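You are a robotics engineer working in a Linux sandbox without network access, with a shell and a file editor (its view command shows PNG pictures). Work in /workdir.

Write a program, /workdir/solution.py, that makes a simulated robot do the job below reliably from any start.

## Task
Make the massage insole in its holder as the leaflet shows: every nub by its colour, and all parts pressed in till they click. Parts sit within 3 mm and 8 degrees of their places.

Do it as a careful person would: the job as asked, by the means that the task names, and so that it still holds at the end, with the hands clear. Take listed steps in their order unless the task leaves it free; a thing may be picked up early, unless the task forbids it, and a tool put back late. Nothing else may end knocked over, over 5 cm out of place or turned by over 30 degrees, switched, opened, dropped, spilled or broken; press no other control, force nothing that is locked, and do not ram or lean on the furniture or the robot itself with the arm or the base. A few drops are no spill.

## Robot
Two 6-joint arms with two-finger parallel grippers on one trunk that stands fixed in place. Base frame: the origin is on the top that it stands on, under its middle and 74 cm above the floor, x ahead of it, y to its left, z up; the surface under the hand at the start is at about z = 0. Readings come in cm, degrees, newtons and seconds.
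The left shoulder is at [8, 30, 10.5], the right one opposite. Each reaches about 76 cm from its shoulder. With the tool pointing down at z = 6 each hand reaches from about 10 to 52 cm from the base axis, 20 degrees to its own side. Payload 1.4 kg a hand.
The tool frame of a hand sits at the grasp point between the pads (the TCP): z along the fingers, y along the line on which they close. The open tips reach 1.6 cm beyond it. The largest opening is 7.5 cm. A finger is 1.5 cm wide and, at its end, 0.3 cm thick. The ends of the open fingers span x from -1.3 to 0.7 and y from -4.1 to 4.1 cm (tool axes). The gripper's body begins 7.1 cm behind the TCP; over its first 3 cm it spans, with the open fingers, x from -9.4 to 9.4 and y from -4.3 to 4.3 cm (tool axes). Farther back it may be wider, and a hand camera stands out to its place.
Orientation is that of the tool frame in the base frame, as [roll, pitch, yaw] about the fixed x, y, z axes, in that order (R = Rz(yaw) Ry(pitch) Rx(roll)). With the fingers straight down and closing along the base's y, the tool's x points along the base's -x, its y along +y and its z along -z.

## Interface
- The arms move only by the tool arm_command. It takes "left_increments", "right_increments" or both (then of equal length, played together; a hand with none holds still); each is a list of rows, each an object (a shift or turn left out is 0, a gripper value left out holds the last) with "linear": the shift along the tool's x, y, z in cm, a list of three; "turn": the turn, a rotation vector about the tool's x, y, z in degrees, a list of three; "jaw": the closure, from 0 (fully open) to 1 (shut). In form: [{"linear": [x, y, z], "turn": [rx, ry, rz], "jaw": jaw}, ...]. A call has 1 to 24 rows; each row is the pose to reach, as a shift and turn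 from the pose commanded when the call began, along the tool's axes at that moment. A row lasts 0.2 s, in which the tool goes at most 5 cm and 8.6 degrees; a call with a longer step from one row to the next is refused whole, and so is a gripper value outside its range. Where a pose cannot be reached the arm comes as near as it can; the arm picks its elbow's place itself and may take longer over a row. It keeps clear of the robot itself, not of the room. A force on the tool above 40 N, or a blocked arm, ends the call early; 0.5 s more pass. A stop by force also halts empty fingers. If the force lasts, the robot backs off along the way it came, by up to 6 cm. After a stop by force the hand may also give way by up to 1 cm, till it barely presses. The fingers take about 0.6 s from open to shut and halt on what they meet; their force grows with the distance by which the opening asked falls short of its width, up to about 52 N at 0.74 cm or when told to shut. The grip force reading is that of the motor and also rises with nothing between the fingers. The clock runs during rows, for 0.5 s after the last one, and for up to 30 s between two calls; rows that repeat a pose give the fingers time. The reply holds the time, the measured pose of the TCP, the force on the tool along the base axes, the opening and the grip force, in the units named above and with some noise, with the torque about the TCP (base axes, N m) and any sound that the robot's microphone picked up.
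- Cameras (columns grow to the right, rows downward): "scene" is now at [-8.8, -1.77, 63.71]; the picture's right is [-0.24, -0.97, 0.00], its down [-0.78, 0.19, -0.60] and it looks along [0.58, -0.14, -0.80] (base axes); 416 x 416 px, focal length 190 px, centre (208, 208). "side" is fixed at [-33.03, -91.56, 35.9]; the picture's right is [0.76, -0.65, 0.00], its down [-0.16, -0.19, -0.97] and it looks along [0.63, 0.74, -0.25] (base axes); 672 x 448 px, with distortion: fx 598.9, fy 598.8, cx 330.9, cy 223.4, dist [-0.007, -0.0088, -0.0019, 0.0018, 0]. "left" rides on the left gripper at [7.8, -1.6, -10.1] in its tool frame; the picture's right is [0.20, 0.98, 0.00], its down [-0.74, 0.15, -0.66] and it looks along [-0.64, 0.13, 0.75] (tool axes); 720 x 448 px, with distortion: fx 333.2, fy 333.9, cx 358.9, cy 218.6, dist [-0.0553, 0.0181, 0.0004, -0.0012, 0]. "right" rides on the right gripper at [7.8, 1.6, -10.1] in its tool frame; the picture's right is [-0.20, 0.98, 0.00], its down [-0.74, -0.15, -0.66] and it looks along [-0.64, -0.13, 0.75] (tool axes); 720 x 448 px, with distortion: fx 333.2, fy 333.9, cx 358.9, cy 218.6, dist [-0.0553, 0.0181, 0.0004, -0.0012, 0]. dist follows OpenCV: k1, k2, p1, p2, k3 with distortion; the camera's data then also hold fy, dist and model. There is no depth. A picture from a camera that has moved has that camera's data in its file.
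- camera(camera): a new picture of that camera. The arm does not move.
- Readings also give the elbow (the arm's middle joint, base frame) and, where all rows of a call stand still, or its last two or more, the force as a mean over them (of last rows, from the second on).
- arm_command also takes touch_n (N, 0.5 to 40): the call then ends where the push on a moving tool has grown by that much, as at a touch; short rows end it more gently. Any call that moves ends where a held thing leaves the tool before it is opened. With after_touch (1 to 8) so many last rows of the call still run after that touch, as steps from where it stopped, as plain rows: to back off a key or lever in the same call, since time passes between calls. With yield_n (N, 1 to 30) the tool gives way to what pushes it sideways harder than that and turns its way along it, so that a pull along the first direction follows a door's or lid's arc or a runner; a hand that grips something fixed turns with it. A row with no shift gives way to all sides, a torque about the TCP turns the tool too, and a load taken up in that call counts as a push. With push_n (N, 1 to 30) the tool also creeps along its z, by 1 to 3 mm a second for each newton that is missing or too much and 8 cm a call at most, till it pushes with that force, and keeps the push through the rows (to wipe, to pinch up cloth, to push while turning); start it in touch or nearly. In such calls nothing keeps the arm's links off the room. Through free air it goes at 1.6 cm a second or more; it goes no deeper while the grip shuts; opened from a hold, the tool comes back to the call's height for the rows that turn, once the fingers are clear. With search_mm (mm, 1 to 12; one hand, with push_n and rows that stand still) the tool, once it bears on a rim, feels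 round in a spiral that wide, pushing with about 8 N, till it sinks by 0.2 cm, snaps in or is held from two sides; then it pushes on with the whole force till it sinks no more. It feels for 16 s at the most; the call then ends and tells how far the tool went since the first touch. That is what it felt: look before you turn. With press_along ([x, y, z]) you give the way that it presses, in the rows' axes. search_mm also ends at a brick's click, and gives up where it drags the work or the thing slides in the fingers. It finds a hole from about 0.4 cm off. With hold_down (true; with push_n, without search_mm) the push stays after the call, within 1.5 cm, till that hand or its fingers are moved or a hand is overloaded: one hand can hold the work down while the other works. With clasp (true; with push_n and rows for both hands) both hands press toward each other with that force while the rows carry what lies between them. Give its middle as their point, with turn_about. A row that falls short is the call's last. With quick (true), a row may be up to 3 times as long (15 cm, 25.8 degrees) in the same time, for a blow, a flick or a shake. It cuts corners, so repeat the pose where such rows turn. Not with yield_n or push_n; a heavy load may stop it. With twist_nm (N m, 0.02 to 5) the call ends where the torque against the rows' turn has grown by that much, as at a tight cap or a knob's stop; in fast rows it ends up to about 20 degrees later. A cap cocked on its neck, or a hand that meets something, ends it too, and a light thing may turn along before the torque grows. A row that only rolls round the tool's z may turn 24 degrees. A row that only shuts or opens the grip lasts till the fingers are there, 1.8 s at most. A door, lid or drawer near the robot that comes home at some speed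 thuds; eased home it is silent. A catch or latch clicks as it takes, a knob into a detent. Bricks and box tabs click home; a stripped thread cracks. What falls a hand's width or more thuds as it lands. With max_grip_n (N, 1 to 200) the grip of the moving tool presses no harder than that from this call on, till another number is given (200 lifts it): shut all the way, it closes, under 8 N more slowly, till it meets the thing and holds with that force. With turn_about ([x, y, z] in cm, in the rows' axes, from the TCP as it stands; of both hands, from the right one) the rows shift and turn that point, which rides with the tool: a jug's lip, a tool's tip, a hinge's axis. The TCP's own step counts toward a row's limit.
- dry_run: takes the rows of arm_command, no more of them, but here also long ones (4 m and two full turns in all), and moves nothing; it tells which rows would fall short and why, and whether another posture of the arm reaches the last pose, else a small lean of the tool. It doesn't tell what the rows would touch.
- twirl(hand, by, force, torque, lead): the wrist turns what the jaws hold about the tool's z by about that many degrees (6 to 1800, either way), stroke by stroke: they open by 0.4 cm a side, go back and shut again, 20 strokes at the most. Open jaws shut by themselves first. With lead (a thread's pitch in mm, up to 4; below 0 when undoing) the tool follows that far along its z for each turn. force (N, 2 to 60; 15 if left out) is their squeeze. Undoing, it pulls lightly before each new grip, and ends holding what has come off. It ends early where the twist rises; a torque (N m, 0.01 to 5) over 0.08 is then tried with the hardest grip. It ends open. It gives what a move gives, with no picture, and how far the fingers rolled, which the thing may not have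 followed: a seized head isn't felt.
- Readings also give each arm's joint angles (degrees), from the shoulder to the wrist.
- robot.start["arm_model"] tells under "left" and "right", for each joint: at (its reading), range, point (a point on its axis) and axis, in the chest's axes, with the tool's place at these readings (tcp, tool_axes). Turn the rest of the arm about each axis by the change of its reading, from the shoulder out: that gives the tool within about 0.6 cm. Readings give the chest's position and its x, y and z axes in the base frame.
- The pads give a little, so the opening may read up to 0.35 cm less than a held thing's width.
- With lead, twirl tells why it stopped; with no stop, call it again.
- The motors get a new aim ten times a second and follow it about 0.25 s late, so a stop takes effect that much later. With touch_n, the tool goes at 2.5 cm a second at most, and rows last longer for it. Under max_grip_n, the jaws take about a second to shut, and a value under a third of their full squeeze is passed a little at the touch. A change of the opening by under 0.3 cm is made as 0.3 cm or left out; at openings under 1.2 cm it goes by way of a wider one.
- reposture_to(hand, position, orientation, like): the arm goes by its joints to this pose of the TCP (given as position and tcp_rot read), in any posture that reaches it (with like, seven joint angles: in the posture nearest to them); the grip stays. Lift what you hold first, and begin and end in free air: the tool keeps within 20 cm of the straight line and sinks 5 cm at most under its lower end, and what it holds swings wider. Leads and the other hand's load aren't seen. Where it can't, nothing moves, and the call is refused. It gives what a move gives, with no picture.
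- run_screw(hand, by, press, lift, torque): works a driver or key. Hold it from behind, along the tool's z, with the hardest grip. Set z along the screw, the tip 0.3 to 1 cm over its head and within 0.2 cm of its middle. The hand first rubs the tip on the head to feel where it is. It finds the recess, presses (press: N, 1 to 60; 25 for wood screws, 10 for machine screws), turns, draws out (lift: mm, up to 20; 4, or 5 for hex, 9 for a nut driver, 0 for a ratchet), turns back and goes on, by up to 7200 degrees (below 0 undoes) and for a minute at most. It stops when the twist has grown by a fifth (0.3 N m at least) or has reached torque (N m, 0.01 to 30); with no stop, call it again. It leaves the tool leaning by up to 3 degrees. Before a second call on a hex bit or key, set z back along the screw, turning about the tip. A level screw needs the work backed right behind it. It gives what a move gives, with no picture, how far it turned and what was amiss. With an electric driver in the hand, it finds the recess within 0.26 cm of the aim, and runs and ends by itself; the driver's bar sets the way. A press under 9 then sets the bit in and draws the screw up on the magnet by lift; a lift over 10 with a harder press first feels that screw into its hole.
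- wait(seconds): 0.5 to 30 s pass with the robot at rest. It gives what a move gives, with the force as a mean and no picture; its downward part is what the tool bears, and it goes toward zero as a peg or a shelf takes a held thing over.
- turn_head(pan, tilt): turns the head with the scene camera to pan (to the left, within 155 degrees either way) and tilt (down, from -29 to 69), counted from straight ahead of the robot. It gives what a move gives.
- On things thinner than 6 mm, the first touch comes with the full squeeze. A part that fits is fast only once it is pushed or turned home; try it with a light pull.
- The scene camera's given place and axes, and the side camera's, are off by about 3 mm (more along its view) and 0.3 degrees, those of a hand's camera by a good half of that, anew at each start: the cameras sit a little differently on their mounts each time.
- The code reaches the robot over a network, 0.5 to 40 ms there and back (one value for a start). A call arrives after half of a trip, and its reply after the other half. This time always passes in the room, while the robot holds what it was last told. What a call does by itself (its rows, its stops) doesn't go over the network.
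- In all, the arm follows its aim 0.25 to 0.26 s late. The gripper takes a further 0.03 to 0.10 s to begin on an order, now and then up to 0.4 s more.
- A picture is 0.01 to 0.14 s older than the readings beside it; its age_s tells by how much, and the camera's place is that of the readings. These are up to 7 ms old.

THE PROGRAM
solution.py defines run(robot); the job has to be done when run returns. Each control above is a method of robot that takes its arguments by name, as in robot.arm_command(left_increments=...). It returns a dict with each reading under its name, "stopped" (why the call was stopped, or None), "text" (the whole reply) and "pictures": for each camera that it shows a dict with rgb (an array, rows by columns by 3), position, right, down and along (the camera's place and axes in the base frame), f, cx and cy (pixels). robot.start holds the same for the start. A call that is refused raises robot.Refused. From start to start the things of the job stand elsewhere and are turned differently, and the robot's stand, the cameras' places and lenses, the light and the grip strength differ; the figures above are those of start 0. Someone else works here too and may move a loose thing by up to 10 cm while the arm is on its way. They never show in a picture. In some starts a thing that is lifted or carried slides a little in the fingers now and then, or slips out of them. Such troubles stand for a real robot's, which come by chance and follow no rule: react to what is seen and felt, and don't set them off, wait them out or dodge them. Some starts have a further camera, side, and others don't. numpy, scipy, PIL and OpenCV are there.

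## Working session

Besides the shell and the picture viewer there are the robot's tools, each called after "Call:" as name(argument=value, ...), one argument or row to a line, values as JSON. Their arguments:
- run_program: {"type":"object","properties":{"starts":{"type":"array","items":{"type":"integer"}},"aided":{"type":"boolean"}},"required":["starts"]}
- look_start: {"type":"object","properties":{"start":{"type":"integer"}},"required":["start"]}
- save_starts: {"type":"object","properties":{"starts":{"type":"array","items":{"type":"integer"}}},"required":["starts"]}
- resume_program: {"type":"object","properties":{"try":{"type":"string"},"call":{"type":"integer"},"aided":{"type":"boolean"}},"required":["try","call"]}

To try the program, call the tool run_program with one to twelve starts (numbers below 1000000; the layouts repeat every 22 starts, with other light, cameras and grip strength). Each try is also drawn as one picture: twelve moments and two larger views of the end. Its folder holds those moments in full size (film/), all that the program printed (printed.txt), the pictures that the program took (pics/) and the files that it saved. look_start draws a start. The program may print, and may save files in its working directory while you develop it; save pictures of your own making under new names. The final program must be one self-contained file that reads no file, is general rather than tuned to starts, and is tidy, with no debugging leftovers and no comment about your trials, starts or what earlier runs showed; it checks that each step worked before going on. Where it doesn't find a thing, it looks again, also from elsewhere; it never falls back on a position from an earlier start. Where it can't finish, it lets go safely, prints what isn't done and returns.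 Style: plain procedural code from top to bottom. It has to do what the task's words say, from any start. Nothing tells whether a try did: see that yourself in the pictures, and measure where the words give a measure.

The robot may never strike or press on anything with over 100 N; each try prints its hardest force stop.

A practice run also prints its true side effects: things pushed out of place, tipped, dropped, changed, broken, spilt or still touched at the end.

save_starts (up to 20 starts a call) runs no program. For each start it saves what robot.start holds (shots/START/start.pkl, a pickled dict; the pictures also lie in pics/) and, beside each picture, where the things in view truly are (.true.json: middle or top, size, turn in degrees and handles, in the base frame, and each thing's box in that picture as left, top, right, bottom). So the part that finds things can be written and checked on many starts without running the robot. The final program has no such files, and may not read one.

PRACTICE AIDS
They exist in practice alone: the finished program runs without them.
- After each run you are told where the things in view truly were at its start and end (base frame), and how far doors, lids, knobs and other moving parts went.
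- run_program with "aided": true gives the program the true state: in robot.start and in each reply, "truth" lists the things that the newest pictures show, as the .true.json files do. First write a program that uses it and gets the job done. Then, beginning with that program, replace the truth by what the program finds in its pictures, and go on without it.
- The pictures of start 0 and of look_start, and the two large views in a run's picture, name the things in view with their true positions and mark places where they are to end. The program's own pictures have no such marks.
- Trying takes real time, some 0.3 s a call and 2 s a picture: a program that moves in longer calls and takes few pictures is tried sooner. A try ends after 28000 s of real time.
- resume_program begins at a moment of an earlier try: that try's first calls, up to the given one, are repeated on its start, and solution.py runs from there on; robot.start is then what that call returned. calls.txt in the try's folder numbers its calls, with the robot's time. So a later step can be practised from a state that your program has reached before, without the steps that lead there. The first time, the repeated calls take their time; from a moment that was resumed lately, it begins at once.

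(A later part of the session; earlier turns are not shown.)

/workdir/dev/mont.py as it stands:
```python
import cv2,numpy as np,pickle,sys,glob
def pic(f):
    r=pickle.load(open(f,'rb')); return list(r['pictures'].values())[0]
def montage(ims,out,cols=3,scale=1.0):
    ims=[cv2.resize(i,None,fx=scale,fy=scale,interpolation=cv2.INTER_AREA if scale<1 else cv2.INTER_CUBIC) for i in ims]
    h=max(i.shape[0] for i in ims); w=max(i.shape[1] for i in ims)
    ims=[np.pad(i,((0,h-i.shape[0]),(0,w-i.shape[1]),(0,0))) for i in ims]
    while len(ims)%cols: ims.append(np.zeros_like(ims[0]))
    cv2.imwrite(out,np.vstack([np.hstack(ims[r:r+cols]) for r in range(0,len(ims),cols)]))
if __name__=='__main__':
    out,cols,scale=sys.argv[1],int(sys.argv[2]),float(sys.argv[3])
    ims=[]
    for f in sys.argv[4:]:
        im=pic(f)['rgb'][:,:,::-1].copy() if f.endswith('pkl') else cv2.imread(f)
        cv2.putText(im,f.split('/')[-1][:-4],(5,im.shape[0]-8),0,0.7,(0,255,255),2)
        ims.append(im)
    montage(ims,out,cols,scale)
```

```bash
cd /workdir/dev; cat p3_arm.py; cat tail.py
```

```text
# ---------------------------------------------------------------- the arms
# The joints trail their command by LAG, and truly stand off their readings by offsets that are learnt from pictures.

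class Trouble(Exception):
    """A step can't be done."""


def read(arm, reply):
    tool = pose(reply[arm.name + '_position'])
    tool[:3, :3] = Rotation.from_euler('xyz', reply[arm.name + '_tcp_rot'], degrees=True).as_matrix()
    arm.joints, arm.gap, arm.reply = inverse(arm.side, tool), reply[arm.name + '_finger_gap'], reply


def make_arm(robot, name):
    side = SIDES[name]
    mount = pose(np.multiply(CAMERA_PLACE, (1, side, 1)))
    mount[:3, :3] = Rotation.from_matrix(np.multiply(CAMERA_AXES, [[side, 1, 1], [1, side, side], [side, 1, 1]])).as_matrix()
    arm = SimpleNamespace(robot=robot, name=name, side=side, mount=mount, offsets=np.zeros(6), synced=False,
                          covariance=np.diag(np.square([0.2, 1.5, 1.5, 2.5, 2.0, 3.0])))
    read(arm, robot.start)
    arm.aim = arm.joints
    return arm


def hand(arm):
    """The true pose of the tool, as far as it is known."""
    return forward(arm.side, arm.joints + arm.offsets)


def margin(arm, frame):
    """How far from its end the most strained joint stays at a pose."""
    joints = inverse(arm.side, frame) - arm.offsets
    return min(np.min(joints - JOINT_LOW), np.min(JOINT_HIGH - joints))


def bearing(arm, point):
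    return np.degrees(np.arctan2(point[1] - 30 * arm.side, point[0] - 6))


def within_reach(arm, frame):
    """The pose, with the fingers leant away from the arm's base as far as it takes to reach it."""
    angle = np.radians(bearing(arm, frame[:3, 3]))
    leant = [nudged(frame, lean * np.array([0, 0, 0, np.sin(angle), -np.cos(angle), 0])) for lean in range(0, 40, 2)]
    return max(leant, key=lambda option: min(margin(arm, option), 2))


def viewpoint(arm, target, distance, yaw=None):
    """A pose from which the hand's camera sees the target above the fingertips."""
    yaw = bearing(arm, target) if yaw is None else yaw
    options = [hand_pose(target, yaw, tilt, apply(arm.mount, (0, -0.3 * distance, 0.95 * distance)))
               for tilt in range(-10, 41, 5)]
    return max(options, key=lambda option: min(margin(arm, option), 3))


def lag(joints):
    return LAG + (0, np.clip((joints[1] - 30) / 100, 0, 0.4), 0, 0, 0, 0)


def send(arm, aims, jaw=None, **options):
    """Command the sets of joint angles in turn, with rows between them where they lie far apart."""
    steps = []
    for first, last in zip([arm.aim] + aims, aims):
        change = difference(forward(arm.side, last), forward(arm.side, first))
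        count = int(max(np.linalg.norm(change[:3]) / 4.6, np.linalg.norm(change[3:]) / 8)) + 1
        steps += list(np.linspace(first, last, count + 1)[1:])
    for first in range(0, len(steps), 24):
        back, before, rows = np.linalg.inv(forward(arm.side, arm.aim)), arm.joints, []
        for arm.aim in steps[first:first + 24]:
            step = difference(back @ forward(arm.side, arm.aim), np.eye(4))
            rows.append({'linear': step[:3].tolist(), 'turn': step[3:].tolist()} | ({} if jaw is None else {'jaw': jaw}))
        reply = arm.robot.arm_command(**{arm.name + '_increments': rows}, **options)
        read(arm, reply)
        if reply['stopped'] or 'push_n' in options or 'out of reach' in reply['text']:
            arm.aim, arm.synced = arm.joints + np.clip(arm.joints - before, -LAG, LAG), False
            break
    return reply


def path(arm, start, goal, pace):
    """Poses from start to goal that swing round the arm's base, at most pace apart."""
    base = pose((6, 30 * arm.side, 0))
    first, last = (complex(*(frame - base)[:2, 3]) for frame in (start, goal))
    swing = np.degrees(np.angle(last / first))

    def swung(share):
        return base @ flat(0, 0, 0, swing * share) @ np.linalg.inv(base)

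    change = difference(swung(-1) @ goal, start)
    length = np.hypot(np.linalg.norm(change[:3]), np.radians(swing) * max(abs(first), abs(last)))
    turn = np.linalg.norm(change[3:] + (0, 0, swing))
    count = int(max(length / pace, turn / 5.5)) + 1
    shares = np.arange(1, count + 1) / count
    if count > 2:
        shares = np.r_[shares[:-1], 1 - 0.35 / count, 1]
    return [swung(share) @ nudged(start, change * share) for share in shares]


def drive(arm, goal, jaw=None, pace=3.2, **options):
    """Go to a pose, each joint's command leading it by its lag."""
    joints, slack, aims = arm.joints, arm.aim - arm.joints, []
    for frame in path(arm, hand(arm), goal, pace):
        if margin(arm, frame) < 0:
            frame = within_reach(arm, frame)
        wanted = inverse(arm.side, frame) - arm.offsets
        slack = np.clip(slack + 6 * (wanted - joints), -lag(wanted), lag(wanted))
        joints = wanted
        aims.append(wanted + slack)
    return send(arm, aims, jaw, **options)


def synchronise(arm):
    """Contacts leave the commanded pose unknown. In free air, command a known one."""
    if not arm.synced:
        aim = forward(arm.side, arm.aim)
        orientation = Rotation.from_matrix(aim[:3, :3]).as_euler('xyz', degrees=True)
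        read(arm, arm.robot.reposture_to(hand=arm.name, position=aim[:3, 3].tolist(), orientation=orientation.tolist(),
                                         like=arm.reply[arm.name + '_joint angles']))
        arm.synced = True


def travel(arm, goal, jaw=None, height=8.0):
    """Rise, cross over the work, and come down to a pose in free air."""
    here = hand(arm)
    stops = [raised(here, height - here[2, 3])] if here[2, 3] < height - 1 else []
    stops += [raised(goal, height - goal[2, 3])] if goal[2, 3] < height - 1 else []
    for stop in stops + [goal]:
        if drive(arm, stop, jaw if stop is goal else None)['stopped']:
            raise Trouble(f'the {arm.name} arm is blocked')
        if hand(arm)[2, 3] > height - 1.5:
            synchronise(arm)


def trim(arm, goal, point, tolerance=0.06, height_tolerance=0.1, tries=6):
    """Bring a point of the tool onto its place in the goal pose, moving as few joints as possible."""
    for _ in range(tries):
        tool = hand(arm)
        miss = apply(goal, point) - apply(tool, point)
        turn = difference(goal, tool)[3:]
        if np.hypot(*miss[:2]) < tolerance and abs(miss[2]) < height_tolerance and abs(turn[2]) < 10 * tolerance:
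            return True
        slopes = jacobian(arm.side, arm.joints + arm.offsets)
        slopes[:3] += np.cross(np.radians(slopes[3:]).T, tool[:3, :3] @ point).T
        weights = np.array([1, 1, 0.1 / height_tolerance, 0.01, 0.01, 0.05])
        best = None
        for chosen in ([4], [3], [5], [3, 4], [4, 5], [3, 5], [3, 4, 5], [2, 3, 4], [1, 3, 4], [0, 3, 4, 5],
                       [2, 3, 4, 5], [1, 2, 3, 4], [0, 1, 2, 3, 4, 5]):
            block, step = weights[:, None] * slopes[:, chosen], np.zeros(6)
            step[chosen] = np.linalg.lstsq(block, weights * np.r_[miss, turn], rcond=None)[0]
            cost = np.sum((weights * (np.r_[miss, turn] - slopes @ step)) ** 2) + np.sum((0.15 * block) ** 2)
            if best is None or cost < best[0]:
                best = cost, step
        step = best[1]
        slack = np.clip(arm.aim - arm.joints + 10 * step, -lag(arm.joints), lag(arm.joints))
        if send(arm, [np.where(step == 0, arm.aim, arm.joints + step + slack)])['stopped']:
            break
    return False


def jaw_for(gap):
    return float(np.clip(1 - gap / 7.5, 0, 1))


def set_jaw(arm, gap, **options):
    return send(arm, [arm.aim], jaw_for(gap), **options)


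def finger_contour():
    rows = []
    for side in (1, -1):
        corners = np.multiply(FINGER, (1, side, 1))[::side]
        for first, last, count in zip(corners, corners[1:], [12, 12, 3, 4, 20][::side]):
            along = (last - first) / np.linalg.norm(last - first)
            rows += [np.r_[first + (last - first) * (k + 0.5) / count, along] for k in range(count)]
    return np.array(rows)


def calibrate_camera(arm):
    """Find how the camera sits on the hand from the outline of the wide open fingers."""
    view, contour = make_view(arm.robot.camera(camera=arm.name)['pictures'][arm.name], arm.mount), finger_contour()
    found = fit(view, lambda eye: [contour], np.eye(4), [0.2] * 6, 'dark', (12, 8, 5, 3, 2, 2))
    if found.share > 0.65:
        arm.mount = np.linalg.inv(found.pose) @ arm.mount
    return found.share > 0.65


def hide(view, points, margin=4):
    """Mark the part of the picture that a convex thing covers."""
    hull = cv2.convexHull(project(view, points).astype(np.int32))
    cv2.fillConvexPoly(view.clear, hull, 0)
    cv2.polylines(view.clear, [hull], True, 0, 2 * margin)


def look(arm):
    view = make_view(arm.robot.camera(camera=arm.name)['pictures'][arm.name], hand(arm) @ arm.mount)
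    finger = np.array(FINGER + FINGER_ROOT) - (0, (7.5 - arm.gap) / 2, 0)
    for side in (1, -1):
        hide(view, apply(hand(arm), finger * (1, side, 1)))
    view.clear[335:, 80:640] = 0
    return view


def learn(arm, found, z):
    """Learn the joint offsets from a thing that lies level at height z. Gives its pose as then seen."""
    local = np.linalg.inv(hand(arm)) @ found.pose

    def misfit(offsets):
        frame = forward(arm.side, arm.joints + offsets) @ local
        return np.r_[frame[2, 3] - z, np.degrees([-frame[1, 2], frame[0, 2]])]

    slopes = np.array([misfit(arm.offsets + 0.01 * unit) - misfit(arm.offsets) for unit in np.eye(6)]).T / 0.01
    arm.covariance = arm.covariance + np.eye(6) * 0.05 ** 2
    noise = 0.12 ** 2 * slopes @ slopes.T + 4 * found.covariance[2:5, 2:5] + np.diag([0.03, 0.1, 0.1]) ** 2
    gain = arm.covariance @ slopes.T @ np.linalg.inv(slopes @ arm.covariance @ slopes.T + noise)
    arm.offsets = arm.offsets - gain @ misfit(arm.offsets)
    arm.covariance = arm.covariance - gain @ slopes @ arm.covariance
    return hand(arm) @ local


# ================================================================ development logging
import pickle as _pickle, time as _time
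np.set_printoptions(linewidth=200, precision=2, suppress=True)
_log = open('log.txt', 'w', buffering=1)
_count = [0]
def say(*a):
    print(*a, file=_log)
_send, _fit, _look, _learn, _trim = send, fit, look, learn, trim
_calls = [0]
def send(arm, aims, jaw=None, **options):
    r = _send(arm, aims, jaw, **options)
    t = r['text']
    extra = [l for l in t.split('\n') if not l.startswith(('left_', 'right_', 'chest', 'head', 'time', 'truth', 'left joints allow', 'right joints allow'))]
    say('  send t=%.1f' % r['time'], arm.name, len(aims), jaw if jaw is None else round(jaw, 2), options or '', 'at', hand(arm)[:3, 3], 'slack', arm.aim - arm.joints, 'F', r[arm.name + '_contact_force'], 'gap', arm.gap, r[arm.name + '_finger_force'], r['stopped'] or '', ' | '.join(extra)[:400])
    return r
def look(arm):
    v = _look(arm)
    _count[0] += 1
    v.index = _count[0]
    _pickle.dump(dict(rgb=v.rgb.astype(np.uint8), camera=v.camera, clear=np.packbits(v.clear), focal=v.focal, centre=v.centre, dist=v.dist, hand=hand(arm), gap=arm.gap, name=arm.name, joints=arm.joints, offsets=arm.offsets), open('v%03d.pkl' % v.index, 'wb'))
    say('LOOK', v.index, arm.name)
    return v
def fit(view, shape, guess, spread, kind, *a, **k):
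    r = _fit(view, shape, guess, spread, kind, *a, **k)
    say('  fit', getattr(view, 'index', '-'), kind, 'n', r.count, 'share %.2f' % r.share, 'at', r.pose[:3, 3], 'yaw %.1f slant %.1f' % (yaw_of(r.pose), slant_of(r.pose)), 'moved', difference(r.pose, guess), 'sd', np.sqrt(np.diag(r.covariance)))
    if hasattr(view, 'index'):
        c = np.vstack(shape(apply(np.linalg.inv(r.pose), view.camera[:3, 3])))
        px = project(view, apply(r.pose, c[:, :3]))
        _pickle.dump(px[in_sight(view, px)], open('v%03d.fits' % view.index, 'ab'))
    return r
def learn(arm, found, z):
    p = _learn(arm, found, z)
    say('  learn', arm.name, arm.offsets, 'left over z %.2f slant %.2f' % (p[2, 3] - z, slant_of(p)))
    return p
def trim(arm, goal, point, *a, **k):
    ok = _trim(arm, goal, point, *a, **k)
    say('  trim', ok, apply(goal, point) - apply(hand(arm), point), difference(goal, hand(arm))[3:])
    return ok
```

```bash
cd /workdir/dev; cat ex5.py; cat show.py; cat core.py
```

```text
def tpose(things, name):
    t = [t for t in things if t['name'] == name][0]
    if name == 'insole holder': return flat(*t['centre'][:2], 2.0, t['yaw'] + 90) @ pose((0, -.8, 0))
    return flat(*t['centre'][:2], t['foot_top_z'][1], t['yaw'] + 90)

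def make_thing(rough, shape, kind, search):
    return SimpleNamespace(rough=rough, z=rough[2, 3], shape=shape, kind=kind, search=search, seen={})

def where(arm, thing):
    if arm.name not in thing.seen:
        return thing.rough
    joints, local = thing.seen[arm.name]
    return forward(arm.side, joints + arm.offsets) @ local

def sight(arm, thing, view=None):
    view = view or look(arm)
    guess = where(arm, thing)
    if arm.name not in thing.seen:
        score, guess = thing.search(view, guess[:2, 3], 4, yaw_of(guess) + np.arange(-8, 9, 2))
        say('score', score)
        found = fit(view, thing.shape, guess, [1, 1, 1, 3, 3, 3], thing.kind, (22, 14, 10, 6, 4, 2, 2), thing.slides)
    else:
        found = fit(view, thing.shape, guess, [.5, .5, .5, 1, 1, 1], thing.kind, (16, 8, 5, 3, 2, 2), int(thing.kind != 'line'))
    if found.share > 0.6:
        thing.seen[arm.name] = arm.joints, np.linalg.inv(hand(arm)) @ found.pose
        learn(arm, found, thing.z)
    return where(arm, thing)

def grip_pose(seat, yaw, tilt, clearance):
    return hand_pose(apply(flat(*seat, yaw), (0.01 * tilt - 0.52, 0, clearance)), yaw, tilt, FINGER_CORNER)

def run(robot):
    left, right = make_arm(robot, 'left'), make_arm(robot, 'right')
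    view = make_view(robot.camera(camera='scene')['pictures']['scene'])
    filled, occupied = [], list(SOCKETS)
    wide = np.arange(-42, 43, 3)
    holder = make_thing(find_outline(view, 'line', (32, 0), 45, 2.0, wide)[1], lambda e: [footbed_outline(168) * [.99, .985, 1, 1, 1, 1]], 'line', lambda v, c, r, y: find_outline(v, 'line', c, r, 2.0, y))
    bed = make_thing(find_outline(view, 'bright', (32, 0), 45, 2.5, wide)[1], lambda e: footbed_contour(filled), 'bright', lambda v, c, r, y: find_outline(v, 'bright', c, r, bed.z, y))
    board = make_thing(find_board(view, (30, 0), 50, wide)[1], lambda e: board_contour(e, occupied), 'any', find_board)
    holder.slides = bed.slides = 0; board.slides = 2
    for arm in (left, right):
        synchronise(arm)
        calibrate_camera(arm)
    arm = left if holder.rough[1, 3] > 0 else right
    tilt = max(range(0, 30, 2), key=lambda t: min(3, *[margin(arm, raised(f @ grip_pose((*WAIST, -.8), WAIST_YAW, t, .15), 4)) for f in (bed.rough, raised(holder.rough, .8))]))
    grasp = grip_pose((*WAIST, -.8), WAIST_YAW, tilt, .17)
    travel(arm, viewpoint(arm, holder.rough[:3, 3], 27), height=11); sight(arm, holder)
    travel(arm, viewpoint(arm, bed.rough[:3, 3], 27), height=11); sight(arm, bed)
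    travel(arm, raised(where(arm, bed) @ grasp, 2.5))
    goal = sight(arm, bed) @ grasp
    drive(arm, goal, pace=1.2)
    trim(arm, goal, (0, 0, 1.6), 0.2, 0.1)
    held = np.linalg.inv(hand(arm)) @ where(arm, bed)
    set_jaw(arm, 0, max_grip_n=20)
    drive(arm, raised(hand(arm), 5), pace=1.5)
    def in_hand(view, held):
        k0 = arm.gap / 6.3
        rs = [(fit(view, lambda e: [c * (1, k, 1, 1, k, 1) for c in footbed_contour()], hand(arm) @ held, [.3, .3, .3, 2, 2, 2], 'bright'), k) for k in k0 + np.array([0, .015, .03, .045])]
        r, k = max(rs, key=lambda a: a[0].count); say('k', k, k0)
        cv2.fillPoly(view.clear, [project(view, apply(r.pose, footbed_outline(60)[:, :3] * (1.02, k + .03, 1))).astype(np.int32)], 0)
        return np.linalg.inv(hand(arm)) @ r.pose
    for dy, dz in ((8 * arm.side, 3), (0, 1.6)):
        travel(arm, pose((0, dy, dz)) @ where(arm, holder) @ pose((0, 0, 0.8)) @ np.linalg.inv(held), height=7.5)
        view = look(arm)
        held = in_hand(view, held)
        if dy: sight(arm, holder, view)
    goal = where(arm, holder) @ pose((0, 0, 0.8)) @ np.linalg.inv(held)
    trim(arm, raised(goal, 1.6), held[:3, 3], 0.05, 0.4)
    drive(arm, raised(goal, -0.2), pace=0.5)
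    look(arm)
    set_jaw(arm, 7.5)
    drive(arm, raised(hand(arm), 4), pace=1.5)
    bed.z = 2.8; bed.rough = raised(where(arm, holder), .8); bed.seen = {}
    if arm is left:
        travel(left, hand_pose((28, 32, 14), 0, 10), height=11)
    arm = right
    travel(arm, viewpoint(arm, bed.rough[:3, 3], 27), height=11); sight(arm, bed)
    travel(arm, viewpoint(arm, board.rough[:3, 3], 27), height=11); sight(arm, board)
    for hole, socket, method in zip(NUB_HOLES, [(0, 6), (6, 6), (6, 0), (-6, -6)], range(4)):
        say('NUB', hole, socket)
        def at(frame, spot, t):
            p = apply(frame, (*spot, 0))
            yaw = bearing(arm, p) + (60 if np.hypot(p[0] - 6, p[1] + 30) < 24 else 0) * np.sign(-bearing(arm, p))
            return np.linalg.inv(frame) @ grip_pose(p, yaw, t, .17)
        tilt = max(range(0, 36, 2), key=lambda t: min(3, *[margin(arm, raised(f @ at(f, s, t), 3)) for f, s in ((where(arm, bed), hole), (where(arm, board), socket))]))
        say('tilt', tilt)
        grasp = at(levelled(where(arm, board)), socket, tilt)
        travel(arm, raised(where(arm, board) @ grasp, 2), jaw_for(2.6))
        goal = sight(arm, board) @ grasp
        drive(arm, goal, pace=1.0)
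        goal = sight(arm, board) @ grasp
        trim(arm, goal, FINGER_CORNER, 0.12, 0.08)
        set_jaw(arm, 0, max_grip_n=[25, 200, 25, 200][method])
        held = np.linalg.inv(hand(arm)) @ sight(arm, board) @ pose((*socket, 0))
        say('held', held[:3, 3], 'wanted', (np.linalg.inv(grasp) @ pose((*socket, 0)))[:3, 3])
        occupied.remove(socket)
        drive(arm, raised(hand(arm), 3), pace=1.0)
        look(arm)
        def place():
            frame = where(arm, bed)
            g = frame @ at(frame, hole, tilt)
            return pose(apply(frame, (*hole, 0)) - apply(g, held[:3, 3])) @ g
        travel(arm, raised(place(), 2.2))
        sight(arm, bed)
        drive(arm, raised(place(), 1.1), pace=0.6)
        sight(arm, bed)
        trim(arm, raised(place(), 1.1), held[:3, 3], 0.05, 0.2)
        look(arm)
        down = (hand(arm)[:3, :3].T @ (0, 0, -1)).tolist()
        if method < 2:
            r = send(arm, [arm.aim] * 2, push_n=15, search_mm=5, press_along=down)
        else:
            drive(arm, raised(place(), -0.3), pace=0.3)
        say('seat', apply(np.linalg.inv(where(arm, bed)) @ hand(arm), held[:3, 3]) - (*hole, 0))
        sight(arm, bed)
        say('seat', apply(np.linalg.inv(where(arm, bed)) @ hand(arm), held[:3, 3]) - (*hole, 0))
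        if method >= 2:
            r = send(arm, [arm.aim] * 8, push_n=20)
            say('seat', apply(np.linalg.inv(where(arm, bed)) @ hand(arm), held[:3, 3]) - (*hole, 0))
        set_jaw(arm, 2.2)
        filled.append(hole)
        drive(arm, raised(hand(arm), 3), pace=1.0)
        sight(arm, bed)
import sys,os
from core import *
from mont import montage
def load(run,i):
    d=pickle.load(open(f'{run}/v{i:03d}.pkl','rb')); rgb=d['rgb'].astype(np.float32)
    v=SimpleNamespace(**d); v.rgb=rgb; v.grey=rgb.mean(2); v.soft=cv2.GaussianBlur(np.log(rgb+10),(0,0),1.0); v.clear=np.unpackbits(d['clear']).reshape(rgb.shape[:2]); return v
def draw(run,i,zoom=1,crop=None,marks=True):
    v=load(run,i); im=v.rgb.astype(np.uint8)[:,:,::-1].copy()
    g=min(2.0,150/np.percentile(im,90)); im=np.clip(im*max(g,1),0,255).astype(np.uint8)
    x0,y0,x1,y1=crop or (0,0,im.shape[1],im.shape[0])
    im=cv2.resize(im[y0:y1,x0:x1],None,fx=zoom,fy=zoom,interpolation=cv2.INTER_CUBIC)
    f=f'{run}/v{i:03d}.fits'; k=0
    if marks and os.path.exists(f):
        f=open(f,'rb')
        while True:
            try: px=pickle.load(f)
            except EOFError: break
            for p in px: cv2.circle(im,tuple((((p-(x0,y0)+.5)*zoom-.5)*16).astype(int).tolist()),12,[(0,0,255),(0,255,0),(255,0,255),(255,255,0)][k%4],-1,cv2.LINE_AA,4)
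            k+=1
    cv2.putText(im,str(i),(5,im.shape[0]-8),0,0.7,(0,255,255),2); return im
if __name__=='__main__':
    # show.py run cols zoom crop|- idx...
    run=sorted(glob.glob(f'/workdir/runs/{sys.argv[1]}*'))[-1]; crop=None if sys.argv[4]=='-' else (240,60,480,260) if sys.argv[4]=='tip' else tuple(map(int,sys.argv[4].split(',')))
    montage([draw(run,int(i.rstrip('n')),float(sys.argv[3]),crop,not i.endswith('n')) for i in sys.argv[5:]],'/workdir/tmp/a.png',int(sys.argv[2]))
import os,glob,pickle,json,time
_d=os.path.dirname(os.path.abspath(__file__))
for _f in sorted(glob.glob(_d+'/p[0-9]_*.py')): exec(compile(open(_f).read(),_f,'exec'))
np.set_printoptions(linewidth=200,precision=2,suppress=True)
def shot(i): return pickle.load(open(f'{_d}/../shots/{i}/start.pkl','rb'))
def truth(i):
    out=[]
    for f in glob.glob(f'{_d}/../shots/{i}/pics/*.true.json'):
        for t in json.load(open(f))['things']:
            if not any(t['name']==o['name'] and t['centre']==o['centre'] for o in out): out.append(t)
    return out
def tpose(things,name):
    t=[t for t in things if t['name']==name][0]
    if name=='insole holder': return flat(*t['centre'][:2],2.0,t['yaw']+90)@pose((0,-.8,0))
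    return flat(*t['centre'][:2],t['foot_top_z'][1],t['yaw']+90)
```

```bash
cd /workdir; ls runs; cat runs/010_start3/log.txt | cut -c1-260 | sed -n 1,140p
```

```text
003_start1
004_start0
004_start3
005_start3
006_start0
006_start3
007_start0
007_start3
008_start0
008_start3
009_start0
009_start3
010_start0
010_start3
  fit - dark n 93 share 0.91 at [-0.23 -0.05  0.28] yaw 0.1 slant 0.2 moved [-0.23 -0.05  0.28 -0.15  0.1   0.14] sd [0.01 0.01 0.01 0.11 0.12 0.13]
  fit - dark n 91 share 0.89 at [ 0.11  0.01 -0.13] yaw -0.0 slant 0.2 moved [ 0.11  0.01 -0.13 -0.01 -0.16 -0.  ] sd [0.01 0.01 0.01 0.12 0.12 0.12]
  send t=6.2 left 10 None  at [28.16  6.98 15.74] slack [ 0.21 -0.88  0.5   0.03  0.34  0.11] F [1.4, -0.3, 0.0] gap 7.5 0.1  
LOOK 1 left
score 0.7306560788835798
  fit 1 line n 125 share 0.99 at [30.19  3.94  2.04] yaw 0.7 slant 2.2 moved [ 0.26  0.08  0.04 -2.19  0.47  0.75] sd [0.05 0.02 0.06 0.51 0.19 0.09]
  learn left [-0.    0.02  0.09  0.86  1.54 -0.22] left over z -0.02 slant 0.41
  send t=8.6 left 8 None  at [28.7  25.95 16.42] slack [-0.38 -0.23  0.21  0.23 -0.46  0.08] F [4.3, -0.6, 3.2] gap 7.5 0.0  
LOOK 2 left
score 0.7552371025085449
  fit 2 bright n 247 share 1.00 at [31.64 26.17  2.48] yaw -0.2 slant 0.7 moved [-0.03 -0.03 -0.02 -0.57  0.46 -0.16] sd [0.01 0.   0.03 0.22 0.11 0.04]
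  learn left [ 0.    0.06  0.01  0.65  1.78 -1.07] left over z -0.00 slant 0.34
  send t=10.3 left 4 None  at [27.2  26.9   7.88] slack [-0.2   0.63  0.13 -0.34 -0.33 -0.31] F [-2.8, -0.9, -0.5] gap 7.5 0.0  
  send t=11.0 left 1 None  at [27.25 26.86  5.96] slack [ 0.15  0.38  0.62 -0.77  0.28  0.04] F [0.1, 0.7, 1.9] gap 7.5 0.1  
LOOK 3 left
  fit 3 bright n 266 share 1.00 at [31.73 26.31  2.45] yaw -1.3 slant 0.2 moved [-0.14  0.01 -0.05  0.14  0.01 -0.3 ] sd [0.01 0.   0.01 0.12 0.05 0.02]
  learn left [ 0.    0.08 -0.06  0.64  1.89 -0.69] left over z -0.03 slant 0.11
  send t=12.6 left 4 None  at [27.2  26.89  3.35] slack [-0.1   0.34  0.49 -0.47  0.4  -0.31] F [-0.9, 0.4, 1.6] gap 7.5 0.1  
  trim True [0.09 0.01 0.08] [-0.08 -0.22  0.18]
  send t=14.3 left 1 1.0 {'max_grip_n': 20} at [27.19 26.97  3.2 ] slack [ 0.01  0.16  0.29 -0.19  0.3  -0.21] F [-0.4, -1.0, 1.4] gap 5.83 10.4  
  send t=16.1 left 5 None  at [27.06 27.01  8.11] slack [ 0.09 -0.3  -0.99  0.59  0.4  -0.02] F [-3.7, 1.1, -2.5] gap 5.02 16.0  
  send t=18.1 left 6 None  at [25.94 13.2   6.51] slack [ 0.03  0.21 -0.69 -0.27  0.25  0.09] F [-2.9, 2.6, -1.1] gap 4.96 16.5  
LOOK 4 left
  fit 4 bright n 155 share 0.92 at [30.56 12.68  5.29] yaw -1.6 slant 5.9 moved [ 0.03 -0.06 -0.38  1.8   5.89 -1.86] sd [0.01 0.   0.01 0.16 0.05 0.03]
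  fit 4 bright n 140 share 0.83 at [30.71 12.68  5.13] yaw -1.5 slant 5.5 moved [ 0.18 -0.06 -0.53  1.95  5.49 -1.76] sd [0.01 0.   0.01 0.17 0.06 0.03]
  fit 4 bright n 124 share 0.75 at [30.89 12.67  4.97] yaw -1.4 slant 5.1 moved [ 0.35 -0.07 -0.69  2.13  5.06 -1.65] sd [0.02 0.01 0.02 0.19 0.07 0.04]
  fit 4 bright n 99 share 0.60 at [30.97 12.66  4.89] yaw -1.4 slant 4.8 moved [ 0.44 -0.07 -0.77  1.77  4.83 -1.72] sd [0.02 0.01 0.02 0.22 0.08 0.05]
k 0.7873015873015873 0.7873015873015873
  fit 4 line n 72 share 1.00 at [30.57  5.02  2.02] yaw 0.3 slant 0.7 moved [-0.08  0.08  0.01 -0.14  0.04  0.13] sd [0.03 0.01 0.04 0.63 0.2  0.19]
  learn left [ 0.    0.11 -0.06  0.67  1.82 -0.87] left over z 0.01 slant 0.62
  send t=19.8 left 4 None  at [25.71  5.25  7.49] slack [ 0.13  0.28 -0.44 -0.48  0.68  0.05] F [-1.0, 3.4, -2.8] gap 4.96 16.3  
  send t=20.6 left 1 None  at [25.71  5.51  5.11] slack [-0.2   0.57  0.41 -0.51  0.55 -0.49] F [1.1, -1.2, 1.7] gap 4.96 16.2  
LOOK 5 left
  fit 5 bright n 152 share 0.92 at [30.32  5.12  4.49] yaw 0.4 slant 0.6 moved [-0.12 -0.    0.11  0.02  0.54  0.09] sd [0.01 0.   0.01 0.16 0.06 0.03]
  fit 5 bright n 135 share 0.82 at [30.37  5.12  4.43] yaw 0.4 slant 0.5 moved [-0.07 -0.01  0.05  0.05  0.29  0.13] sd [0.01 0.   0.01 0.19 0.06 0.03]
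  fit 5 bright n 119 share 0.73 at [30.4   5.12  4.4 ] yaw 0.6 slant 0.2 moved [-0.04 -0.    0.03  0.28  0.16  0.25] sd [0.01 0.01 0.01 0.21 0.06 0.04]
  fit 5 bright n 100 share 0.62 at [30.44  5.11  4.36] yaw 0.6 slant 0.3 moved [-0.   -0.01 -0.01  0.29 -0.    0.3 ] sd [0.01 0.01 0.01 0.23 0.07 0.05]
k 0.7873015873015873 0.7873015873015873
  send t=21.7 left 1 None  at [25.79  5.45  5.  ] slack [-0.32  0.43  0.36 -0.57  0.44 -0.46] F [-1.1, 0.5, 0.3] gap 4.96 16.0  
  send t=22.4 left 1 None  at [25.91  5.51  4.95] slack [-0.16  0.35  0.36 -0.57  0.54 -0.4 ] F [0.6, -0.8, 0.5] gap 4.96 16.5  
  send t=23.2 left 1 None  at [25.86  5.46  4.92] slack [-0.13  0.39  0.2  -0.34 -0.36 -0.42] F [-0.6, -1.5, 1.1] gap 4.96 16.1  
  trim True [ 0.03 -0.02  0.09] [ 0.1  -0.43  0.05]
  send t=24.7 left 5 None  at [25.69  5.42  3.84] slack [ 0.1   1.2   1.26 -1.85  0.61  0.14] F [2.5, -1.8, 8.2] gap 4.96 16.1  
LOOK 6 left
  send t=26.1 left 1 0.0  at [25.87  4.91  3.99] slack [ 0.19  1.25  1.52 -1.03  1.47  0.06] F [0.6, -0.6, 0.7] gap 7.5 0.0  
  send t=27.5 left 4 None  at [25.92  5.04  7.65] slack [ 0.27 -1.   -0.73  0.53  0.19  0.12] F [-0.5, 0.0, -1.2] gap 7.5 0.1  
  send t=28.4 left 2 None  at [25.85  5.06 10.83] slack [ 0.17 -0.52 -0.92  0.65  0.11  0.11] F [-1.2, 1.4, -3.3] gap 7.5 0.0  
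  send t=31.4 left 12 None  at [27.89 31.92 13.85] slack [-0.35 -0.5   0.32  0.48 -0.33 -0.56] F [0.9, -2.1, 1.4] gap 7.5 0.0  
  send t=34.6 right 13 None  at [27.22  1.18 17.41] slack [ 0.31  0.24 -0.17  0.08  0.21  0.31] F [-3.5, -5.8, -5.6] gap 7.5 0.0  
LOOK 7 right
score 0.7588516644069127
  fit 7 bright n 254 share 1.00 at [30.8   2.63  2.33] yaw -2.5 slant 3.9 moved [ 1.09  0.01 -0.47 -2.34  3.12  1.4 ] sd [0.01 0.01 0.03 0.15 0.11 0.07]
  learn right [ 0.   -0.04 -0.39 -3.2   1.1  -0.55] left over z 0.10 slant 0.08
  send t=37.4 right 10 None  at [ 23.51 -20.83  16.1 ] slack [-0.15 -0.27  0.24  0.65 -0.37  0.33] F [2.3, 1.1, 2.6] gap 7.5 0.1  
LOOK 8 right
score 0.9817873001098633
  fit 8 any n 327 share 0.90 at [ 29.18 -20.38   1.76] yaw -3.2 slant 0.8 moved [ 1.18  0.12 -0.04 -0.82  0.21 -1.22] sd [0.01 0.   0.01 0.1  0.08 0.03]
  learn right [ 0.01  0.01 -0.48 -3.55  0.33 -2.98] left over z -0.02 slant 0.18
NUB (-6.38, 0.78) (0, 6)
tilt 2
  send t=39.6 right 5 None  at [ 29.48 -13.82   8.  ] slack [ 0.35  0.49 -0.65 -0.39  0.42  0.12] F [-2.0, -2.6, -1.2] gap 7.5 0.1  
  send t=40.9 right 1 0.65  at [ 29.29 -13.7    5.53] slack [-0.16  0.38  0.65 -0.66  0.11 -0.44] F [1.7, -0.4, 2.0] gap 2.64 0.0  
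LOOK 9 right
  fit 9 any n 205 share 0.96 at [ 29.44 -19.66   1.81] yaw -0.3 slant 0.1 moved [ 0.12  0.19  0.03  0.04 -0.09  0.38] sd [0.   0.   0.01 0.08 0.08 0.03]
  learn right [ 0.01  0.03 -0.51 -3.58  0.26 -3.26] left over z -0.00 slant 0.05
  send t=42.2 right 2 None  at [ 29.41 -13.62   3.5 ] slack [-0.34  0.38  0.51 -0.59 -0.36 -0.55] F [1.2, 0.6, 2.2] gap 2.64 0.0  
LOOK 10 right
  fit 10 any n 196 share 0.94 at [ 29.5  -19.64   1.76] yaw -0.1 slant 0.1 moved [ 0.01  0.01 -0.03  0.13 -0.01 -0.07] sd [0.   0.   0.01 0.06 0.07 0.03]
  learn right [ 0.01 -0.02 -0.46 -3.55  0.3  -3.11] left over z -0.02 slant 0.04
  send t=43.3 right 1 None  at [ 29.36 -13.63   3.32] slack [-0.34  0.36  0.09 -0.23 -0.19 -0.56] F [0.9, 1.6, 0.5] gap 2.64 0.0  
  send t=44.1 right 1 None  at [ 29.55 -13.71   3.48] slack [-0.23 -0.64  0.1  -0.51  0.4  -0.26] F [3.3, 2.9, 1.2] gap 2.64 0.1  
  trim True [-0.02  0.1   0.08] [ 0.03  0.29 -0.66]
  send t=45.7 right 1 1.0 {'max_grip_n': 25} at [ 29.63 -13.73   3.53] slack [-0.18 -0.45  0.02 -0.33  0.29 -0.2 ] F [1.5, 1.7, -1.3] gap 1.12 24.3  
LOOK 11 right
  fit 11 any n 173 share 0.93 at [ 29.53 -19.72   1.79] yaw -0.5 slant 0.1 moved [ 0.07 -0.07  0.01  0.06 -0.08 -0.2 ] sd [0.   0.   0.01 0.07 0.07 0.03]
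  learn right [ 0.01 -0.03 -0.45 -3.52  0.31 -3.09] left over z -0.00 slant 0.09
held [0.13 0.04 1.72] wanted [0.13 0.   1.77]
  send t=47.5 right 5 None  at [ 29.62 -13.8    6.43] slack [-0.08 -0.92 -0.34  0.17  0.31 -0.2 ] F [-0.1, 0.1, -1.8] gap 1.12 23.5  
LOOK 12 right
  send t=48.3 right 1 None  at [ 29.48 -13.77   8.09] slack [-0.29 -0.2  -0.73  0.34  0.31 -0.21] F [-3.0, -2.3, -2.5] gap 1.12 23.8  
  send t=50.5 right 8 None  at [26.23  5.5   8.16] slack [ 0.2   1.05 -1.04  0.73 -0.26  0.01] F [-2.2, -6.1, -0.6] gap 1.12 23.4  
  send t=51.2 right 1 None  at [26.5   5.35  6.72] slack [-0.13  0.81 -0.13  0.12  0.24 -0.33] F [3.0, 5.5, 1.5] gap 1.12 24.2  
LOOK 13 right
  fit 13 bright n 263 share 1.00 at [32.67  4.77  3.01] yaw 0.5 slant 0.4 moved [-0.02  0.07  0.06  0.15 -0.    0.04] sd [0.   0.   0.01 0.09 0.04 0.03]
  learn right [ 0.01  0.25 -0.67 -3.46  0.36 -2.99] left over z 0.10 slant 0.27
  send t=52.4 right 2 None  at [26.27  5.59  5.71] slack [ 0.15  0.77  0.22 -0.19 -0.42 -0.46] F [0.1, 1.0, 1.3] gap 1.12 23.2  
LOOK 14 right
  fit 14 bright n 257 share 0.99 at [32.45  4.96  2.87] yaw 0.7 slant 0.3 moved [-0.25  0.17 -0.04  0.04  0.14  0.26] sd [0.   0.   0.01 0.08 0.04 0.03]
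  learn right [ 0.01  0.3  -0.69 -3.44  0.44 -2.84] left over z 0.04 slant 0.24
  send t=53.4 right 1 None  at [26.14  5.61  5.64] slack [ 0.22  0.69  0.25 -0.31 -0.32 -0.26] F [0.3, -0.2, 0.2] gap 1.12 24.0  
  send t=54.1 right 1 None  at [26.08  5.74  5.6 ] slack [ 0.1   0.61  0.32 -0.52 -0.31  0.15] F [1.6, 0.7, 0.7] gap 1.12 23.3  
  send t=54.9 right 1 None  at [26.22  5.71  5.57] slack [ 0.17  0.68  0.14 -0.24 -0.35 -0.27] F [1.4, 2.7, 1.0] gap 1.12 24.0  
  send t=55.6 right 1 None  at [26.15  5.69  5.36] slack [ 0.2   0.71 -0.39  0.17 -0.23  0.44] F [1.8, 4.4, 1.5] gap 1.12 23.4  
  send t=56.4 right 1 None  at [26.07  5.54  5.45] slack [ 0.18 -0.88 -0.44  0.22  0.03  0.42] F [0.8, 0.4, -1.6] gap 1.12 23.3  
  send t=57.1 right 1 None  at [26.14  5.71  5.55] slack [ 0.21 -0.82 -0.32 -0.5   0.23  0.15] F [0.6, -0.9, -0.5] gap 1.12 23.3  
  trim False [ 0.02 -0.03  0.13] [-0.66 -0.58  0.15]
LOOK 15 right
  send t=75.0 right 2 None {'push_n': 15, 'search_mm': 5, 'press_along': [0.03988313196186468, -0.014460153214285284, 0.9990997146200833]} at [26.29  5.89  5.15] slack [ 0.05 -0.45  0.62 -0.48  0.25  0.04] F [1.1, 0.9, 10.6] gap 1.12 23.5  the right tool went 
seat [0.25 0.41 0.58]
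LOOK 16 right
  fit 16 bright n 268 share 1.00 at [32.49  4.9   2.83] yaw 0.4 slant 0.1 moved [ 0.04 -0.04 -0.01 -0.31 -0.18 -0.11] sd [0.   0.   0.01 0.07 0.03 0.03]
  learn right [ 0.01  0.32 -0.7  -3.45  0.43 -2.53] left over z 0.02 slant 0.07
seat [0.21 0.43 0.62]
  send t=75.9 right 1 0.71  at [25.89  5.26  4.44] slack [-0.   -0.64 -0.75 -0.63  0.13  0.08] F [0.7, -4.3, 3.3] gap 2.23 0.5  
  send t=77.4 right 5 None  at [24.98  4.05  5.92] slack [-0.33 -2.5  -1.3  -2.02 -0.02 -0.16] F [-1.3, -4.7, -1.5] gap 2.23 0.1  
LOOK 17 right
  fit 17 bright n 207 share 1.00 at [32.42  4.82  2.86] yaw -0.2 slant 0.3 moved [-0.04 -0.06  0.04  0.33  0.22 -0.34] sd [0.01 0.01 0.01 0.09 0.05 0.04]
  learn right [ 0.01  0.34 -0.69 -3.44  0.5  -2.36] left over z 0.04 slant 0.24
NUB (1.84, -0.19) (6, 6)
tilt 6
  send t=78.5 right 1 None  at [24.25  2.86  6.73] slack [-0.37 -2.34 -1.36 -1.84  0.02 -0.13] F [-3.4, -6.5, -1.6] gap 2.23 0.0  
  send t=81.4 right 8 None  at [ 35.58 -13.9    7.84] slack [-0.4  -0.69  0.55 -0.48  0.02 -0.47] F [4.5, 2.8, 1.0] gap 2.23 0.1  
  send t=82.7 right 1 0.65  at [ 35.56 -13.9    5.56] slack [-0.25  0.62  0.49 -0.51 -0.49 -0.32] F [-0.9, 0.2, 0.1] gap 2.64 0.0  
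LOOK 18 right
  fit 18 any n 108 share 0.95 at [ 29.44 -19.78   1.73] yaw -1.3 slant 0.5 moved [-0.03 -0.07 -0.   -0.13  0.38 -0.02] sd [0.01 0.01 0.04 0.12 0.37 0.08]
  learn right [ 0.01  0.33 -0.77 -3.43  0.49 -2.33] left over z -0.04 slant 0.42
  send t=84.3 right 4 None  at [ 35.44 -13.97   3.48] slack [-0.34  0.57  0.38 -0.66 -0.53 -0.38] F [-1.8, 0.8, 1.3] gap 2.64 0.0  
LOOK 19 right
  fit 19 any n 104 share 0.93 at [ 29.49 -19.72   1.74] yaw -1.2 slant 0.4 moved [ 0.01  0.04 -0.01  0.03 -0.05  0.09] sd [0.01 0.01 0.03 0.1  0.33 0.07]
  learn right [ 0.01  0.31 -0.82 -3.44  0.47 -2.31] left over z -0.04 slant 0.29
  send t=85.4 right 1 None  at [ 35.65 -13.87   3.43] slack [-0.17  0.57  0.22 -0.29 -0.36  0.31] F [0.2, 0.6, 1.0] gap 2.64 0.1  
  send t=86.2 right 1 None  at [ 35.65 -13.86   3.42] slack [-0.19  0.56  0.22 -0.27 -0.36  0.62] F [0.2, 0.2, 0.3] gap 2.64 0.0  
  send t=86.9 right 1 None  at [ 35.54 -13.85   3.46] slack [-0.19 -0.53  0.13  0.14 -0.47  0.22] F [1.0, 0.2, -1.6] gap 2.64 0.1  
  trim True [0.1  0.02 0.07] [-0.25 -0.06  0.91]
  send t=87.9 right 1 1.0 {'max_grip_n': 200} at [ 35.54 -13.85   3.45] slack [-0.18 -0.62  0.25  0.02 -0.46  0.23] F [0.6, 0.5, 0.0] gap 1.08 60.2  
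LOOK 20 right
  fit 20 any n 85 share 0.97 at [ 29.48 -19.67   1.82] yaw -1.3 slant 0.3 moved [-0.03  0.02  0.05  0.07  0.05 -0.12] sd [0.01 0.01 0.04 0.1  0.36 0.07]
  learn right [ 0.01  0.31 -0.83 -3.46  0.46 -2.3 ] left over z 0.02 slant 0.27
held [0.07 0.   1.67] wanted [ 0.18 -0.    1.8 ]
  send t=89.7 right 5 None  at [ 35.57 -13.81   6.31] slack [-0.2  -0.96 -0.32  0.29 -0.43  0.11] F [-0.4, 0.2, -0.9] gap 1.08 60.2  
LOOK 21 right
  send t=90.5 right 1 None  at [ 35.68 -13.73   7.98] slack [-0.22 -0.93 -0.03  0.17 -0.42  0.09] F [-0.9, 0.1, -2.3] gap 1.08 59.4  
  send t=92.7 right 8 None  at [34.18  4.42  8.23] slack [ 0.28  0.69 -0.23 -0.18  0.33 -0.05] F [-5.8, -7.7, -4.7] gap 1.08 60.0  
  send t=93.4 right 1 None  at [34.25  4.6   7.02] slack [ 0.33 -0.7   1.28 -0.95 -0.27  0.37] F [6.4, 7.5, 2.5] gap 1.08 59.7  
LOOK 22 right
  fit 22 bright n 169 share 0.99 at [32.52  4.81  2.94] yaw -0.4 slant 0.3 moved [ 0.06 -0.05  0.02 -0.08 -0.1   0.04] sd [0.01 0.01 0.01 0.14 0.08 0.05]
  learn right [ 0.01  0.42 -0.89 -3.43  0.5  -2.36] left over z 0.09 slant 0.23
  send t=95.0 right 4 None  at [34.31  4.43  5.32] slack [-0.   -0.75  0.08 -0.08  0.32  0.25] F [3.8, 4.0, 0.7] gap 1.08 60.1  
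LOOK 23 right
  fit 23 bright n 148 share 0.97 at [32.64  4.72  2.86] yaw -0.6 slant 0.3 moved [ 0.11 -0.07 -0.03  0.01 -0.17 -0.23] sd [0.01 0.01 0.01 0.13 0.07 0.05]
```

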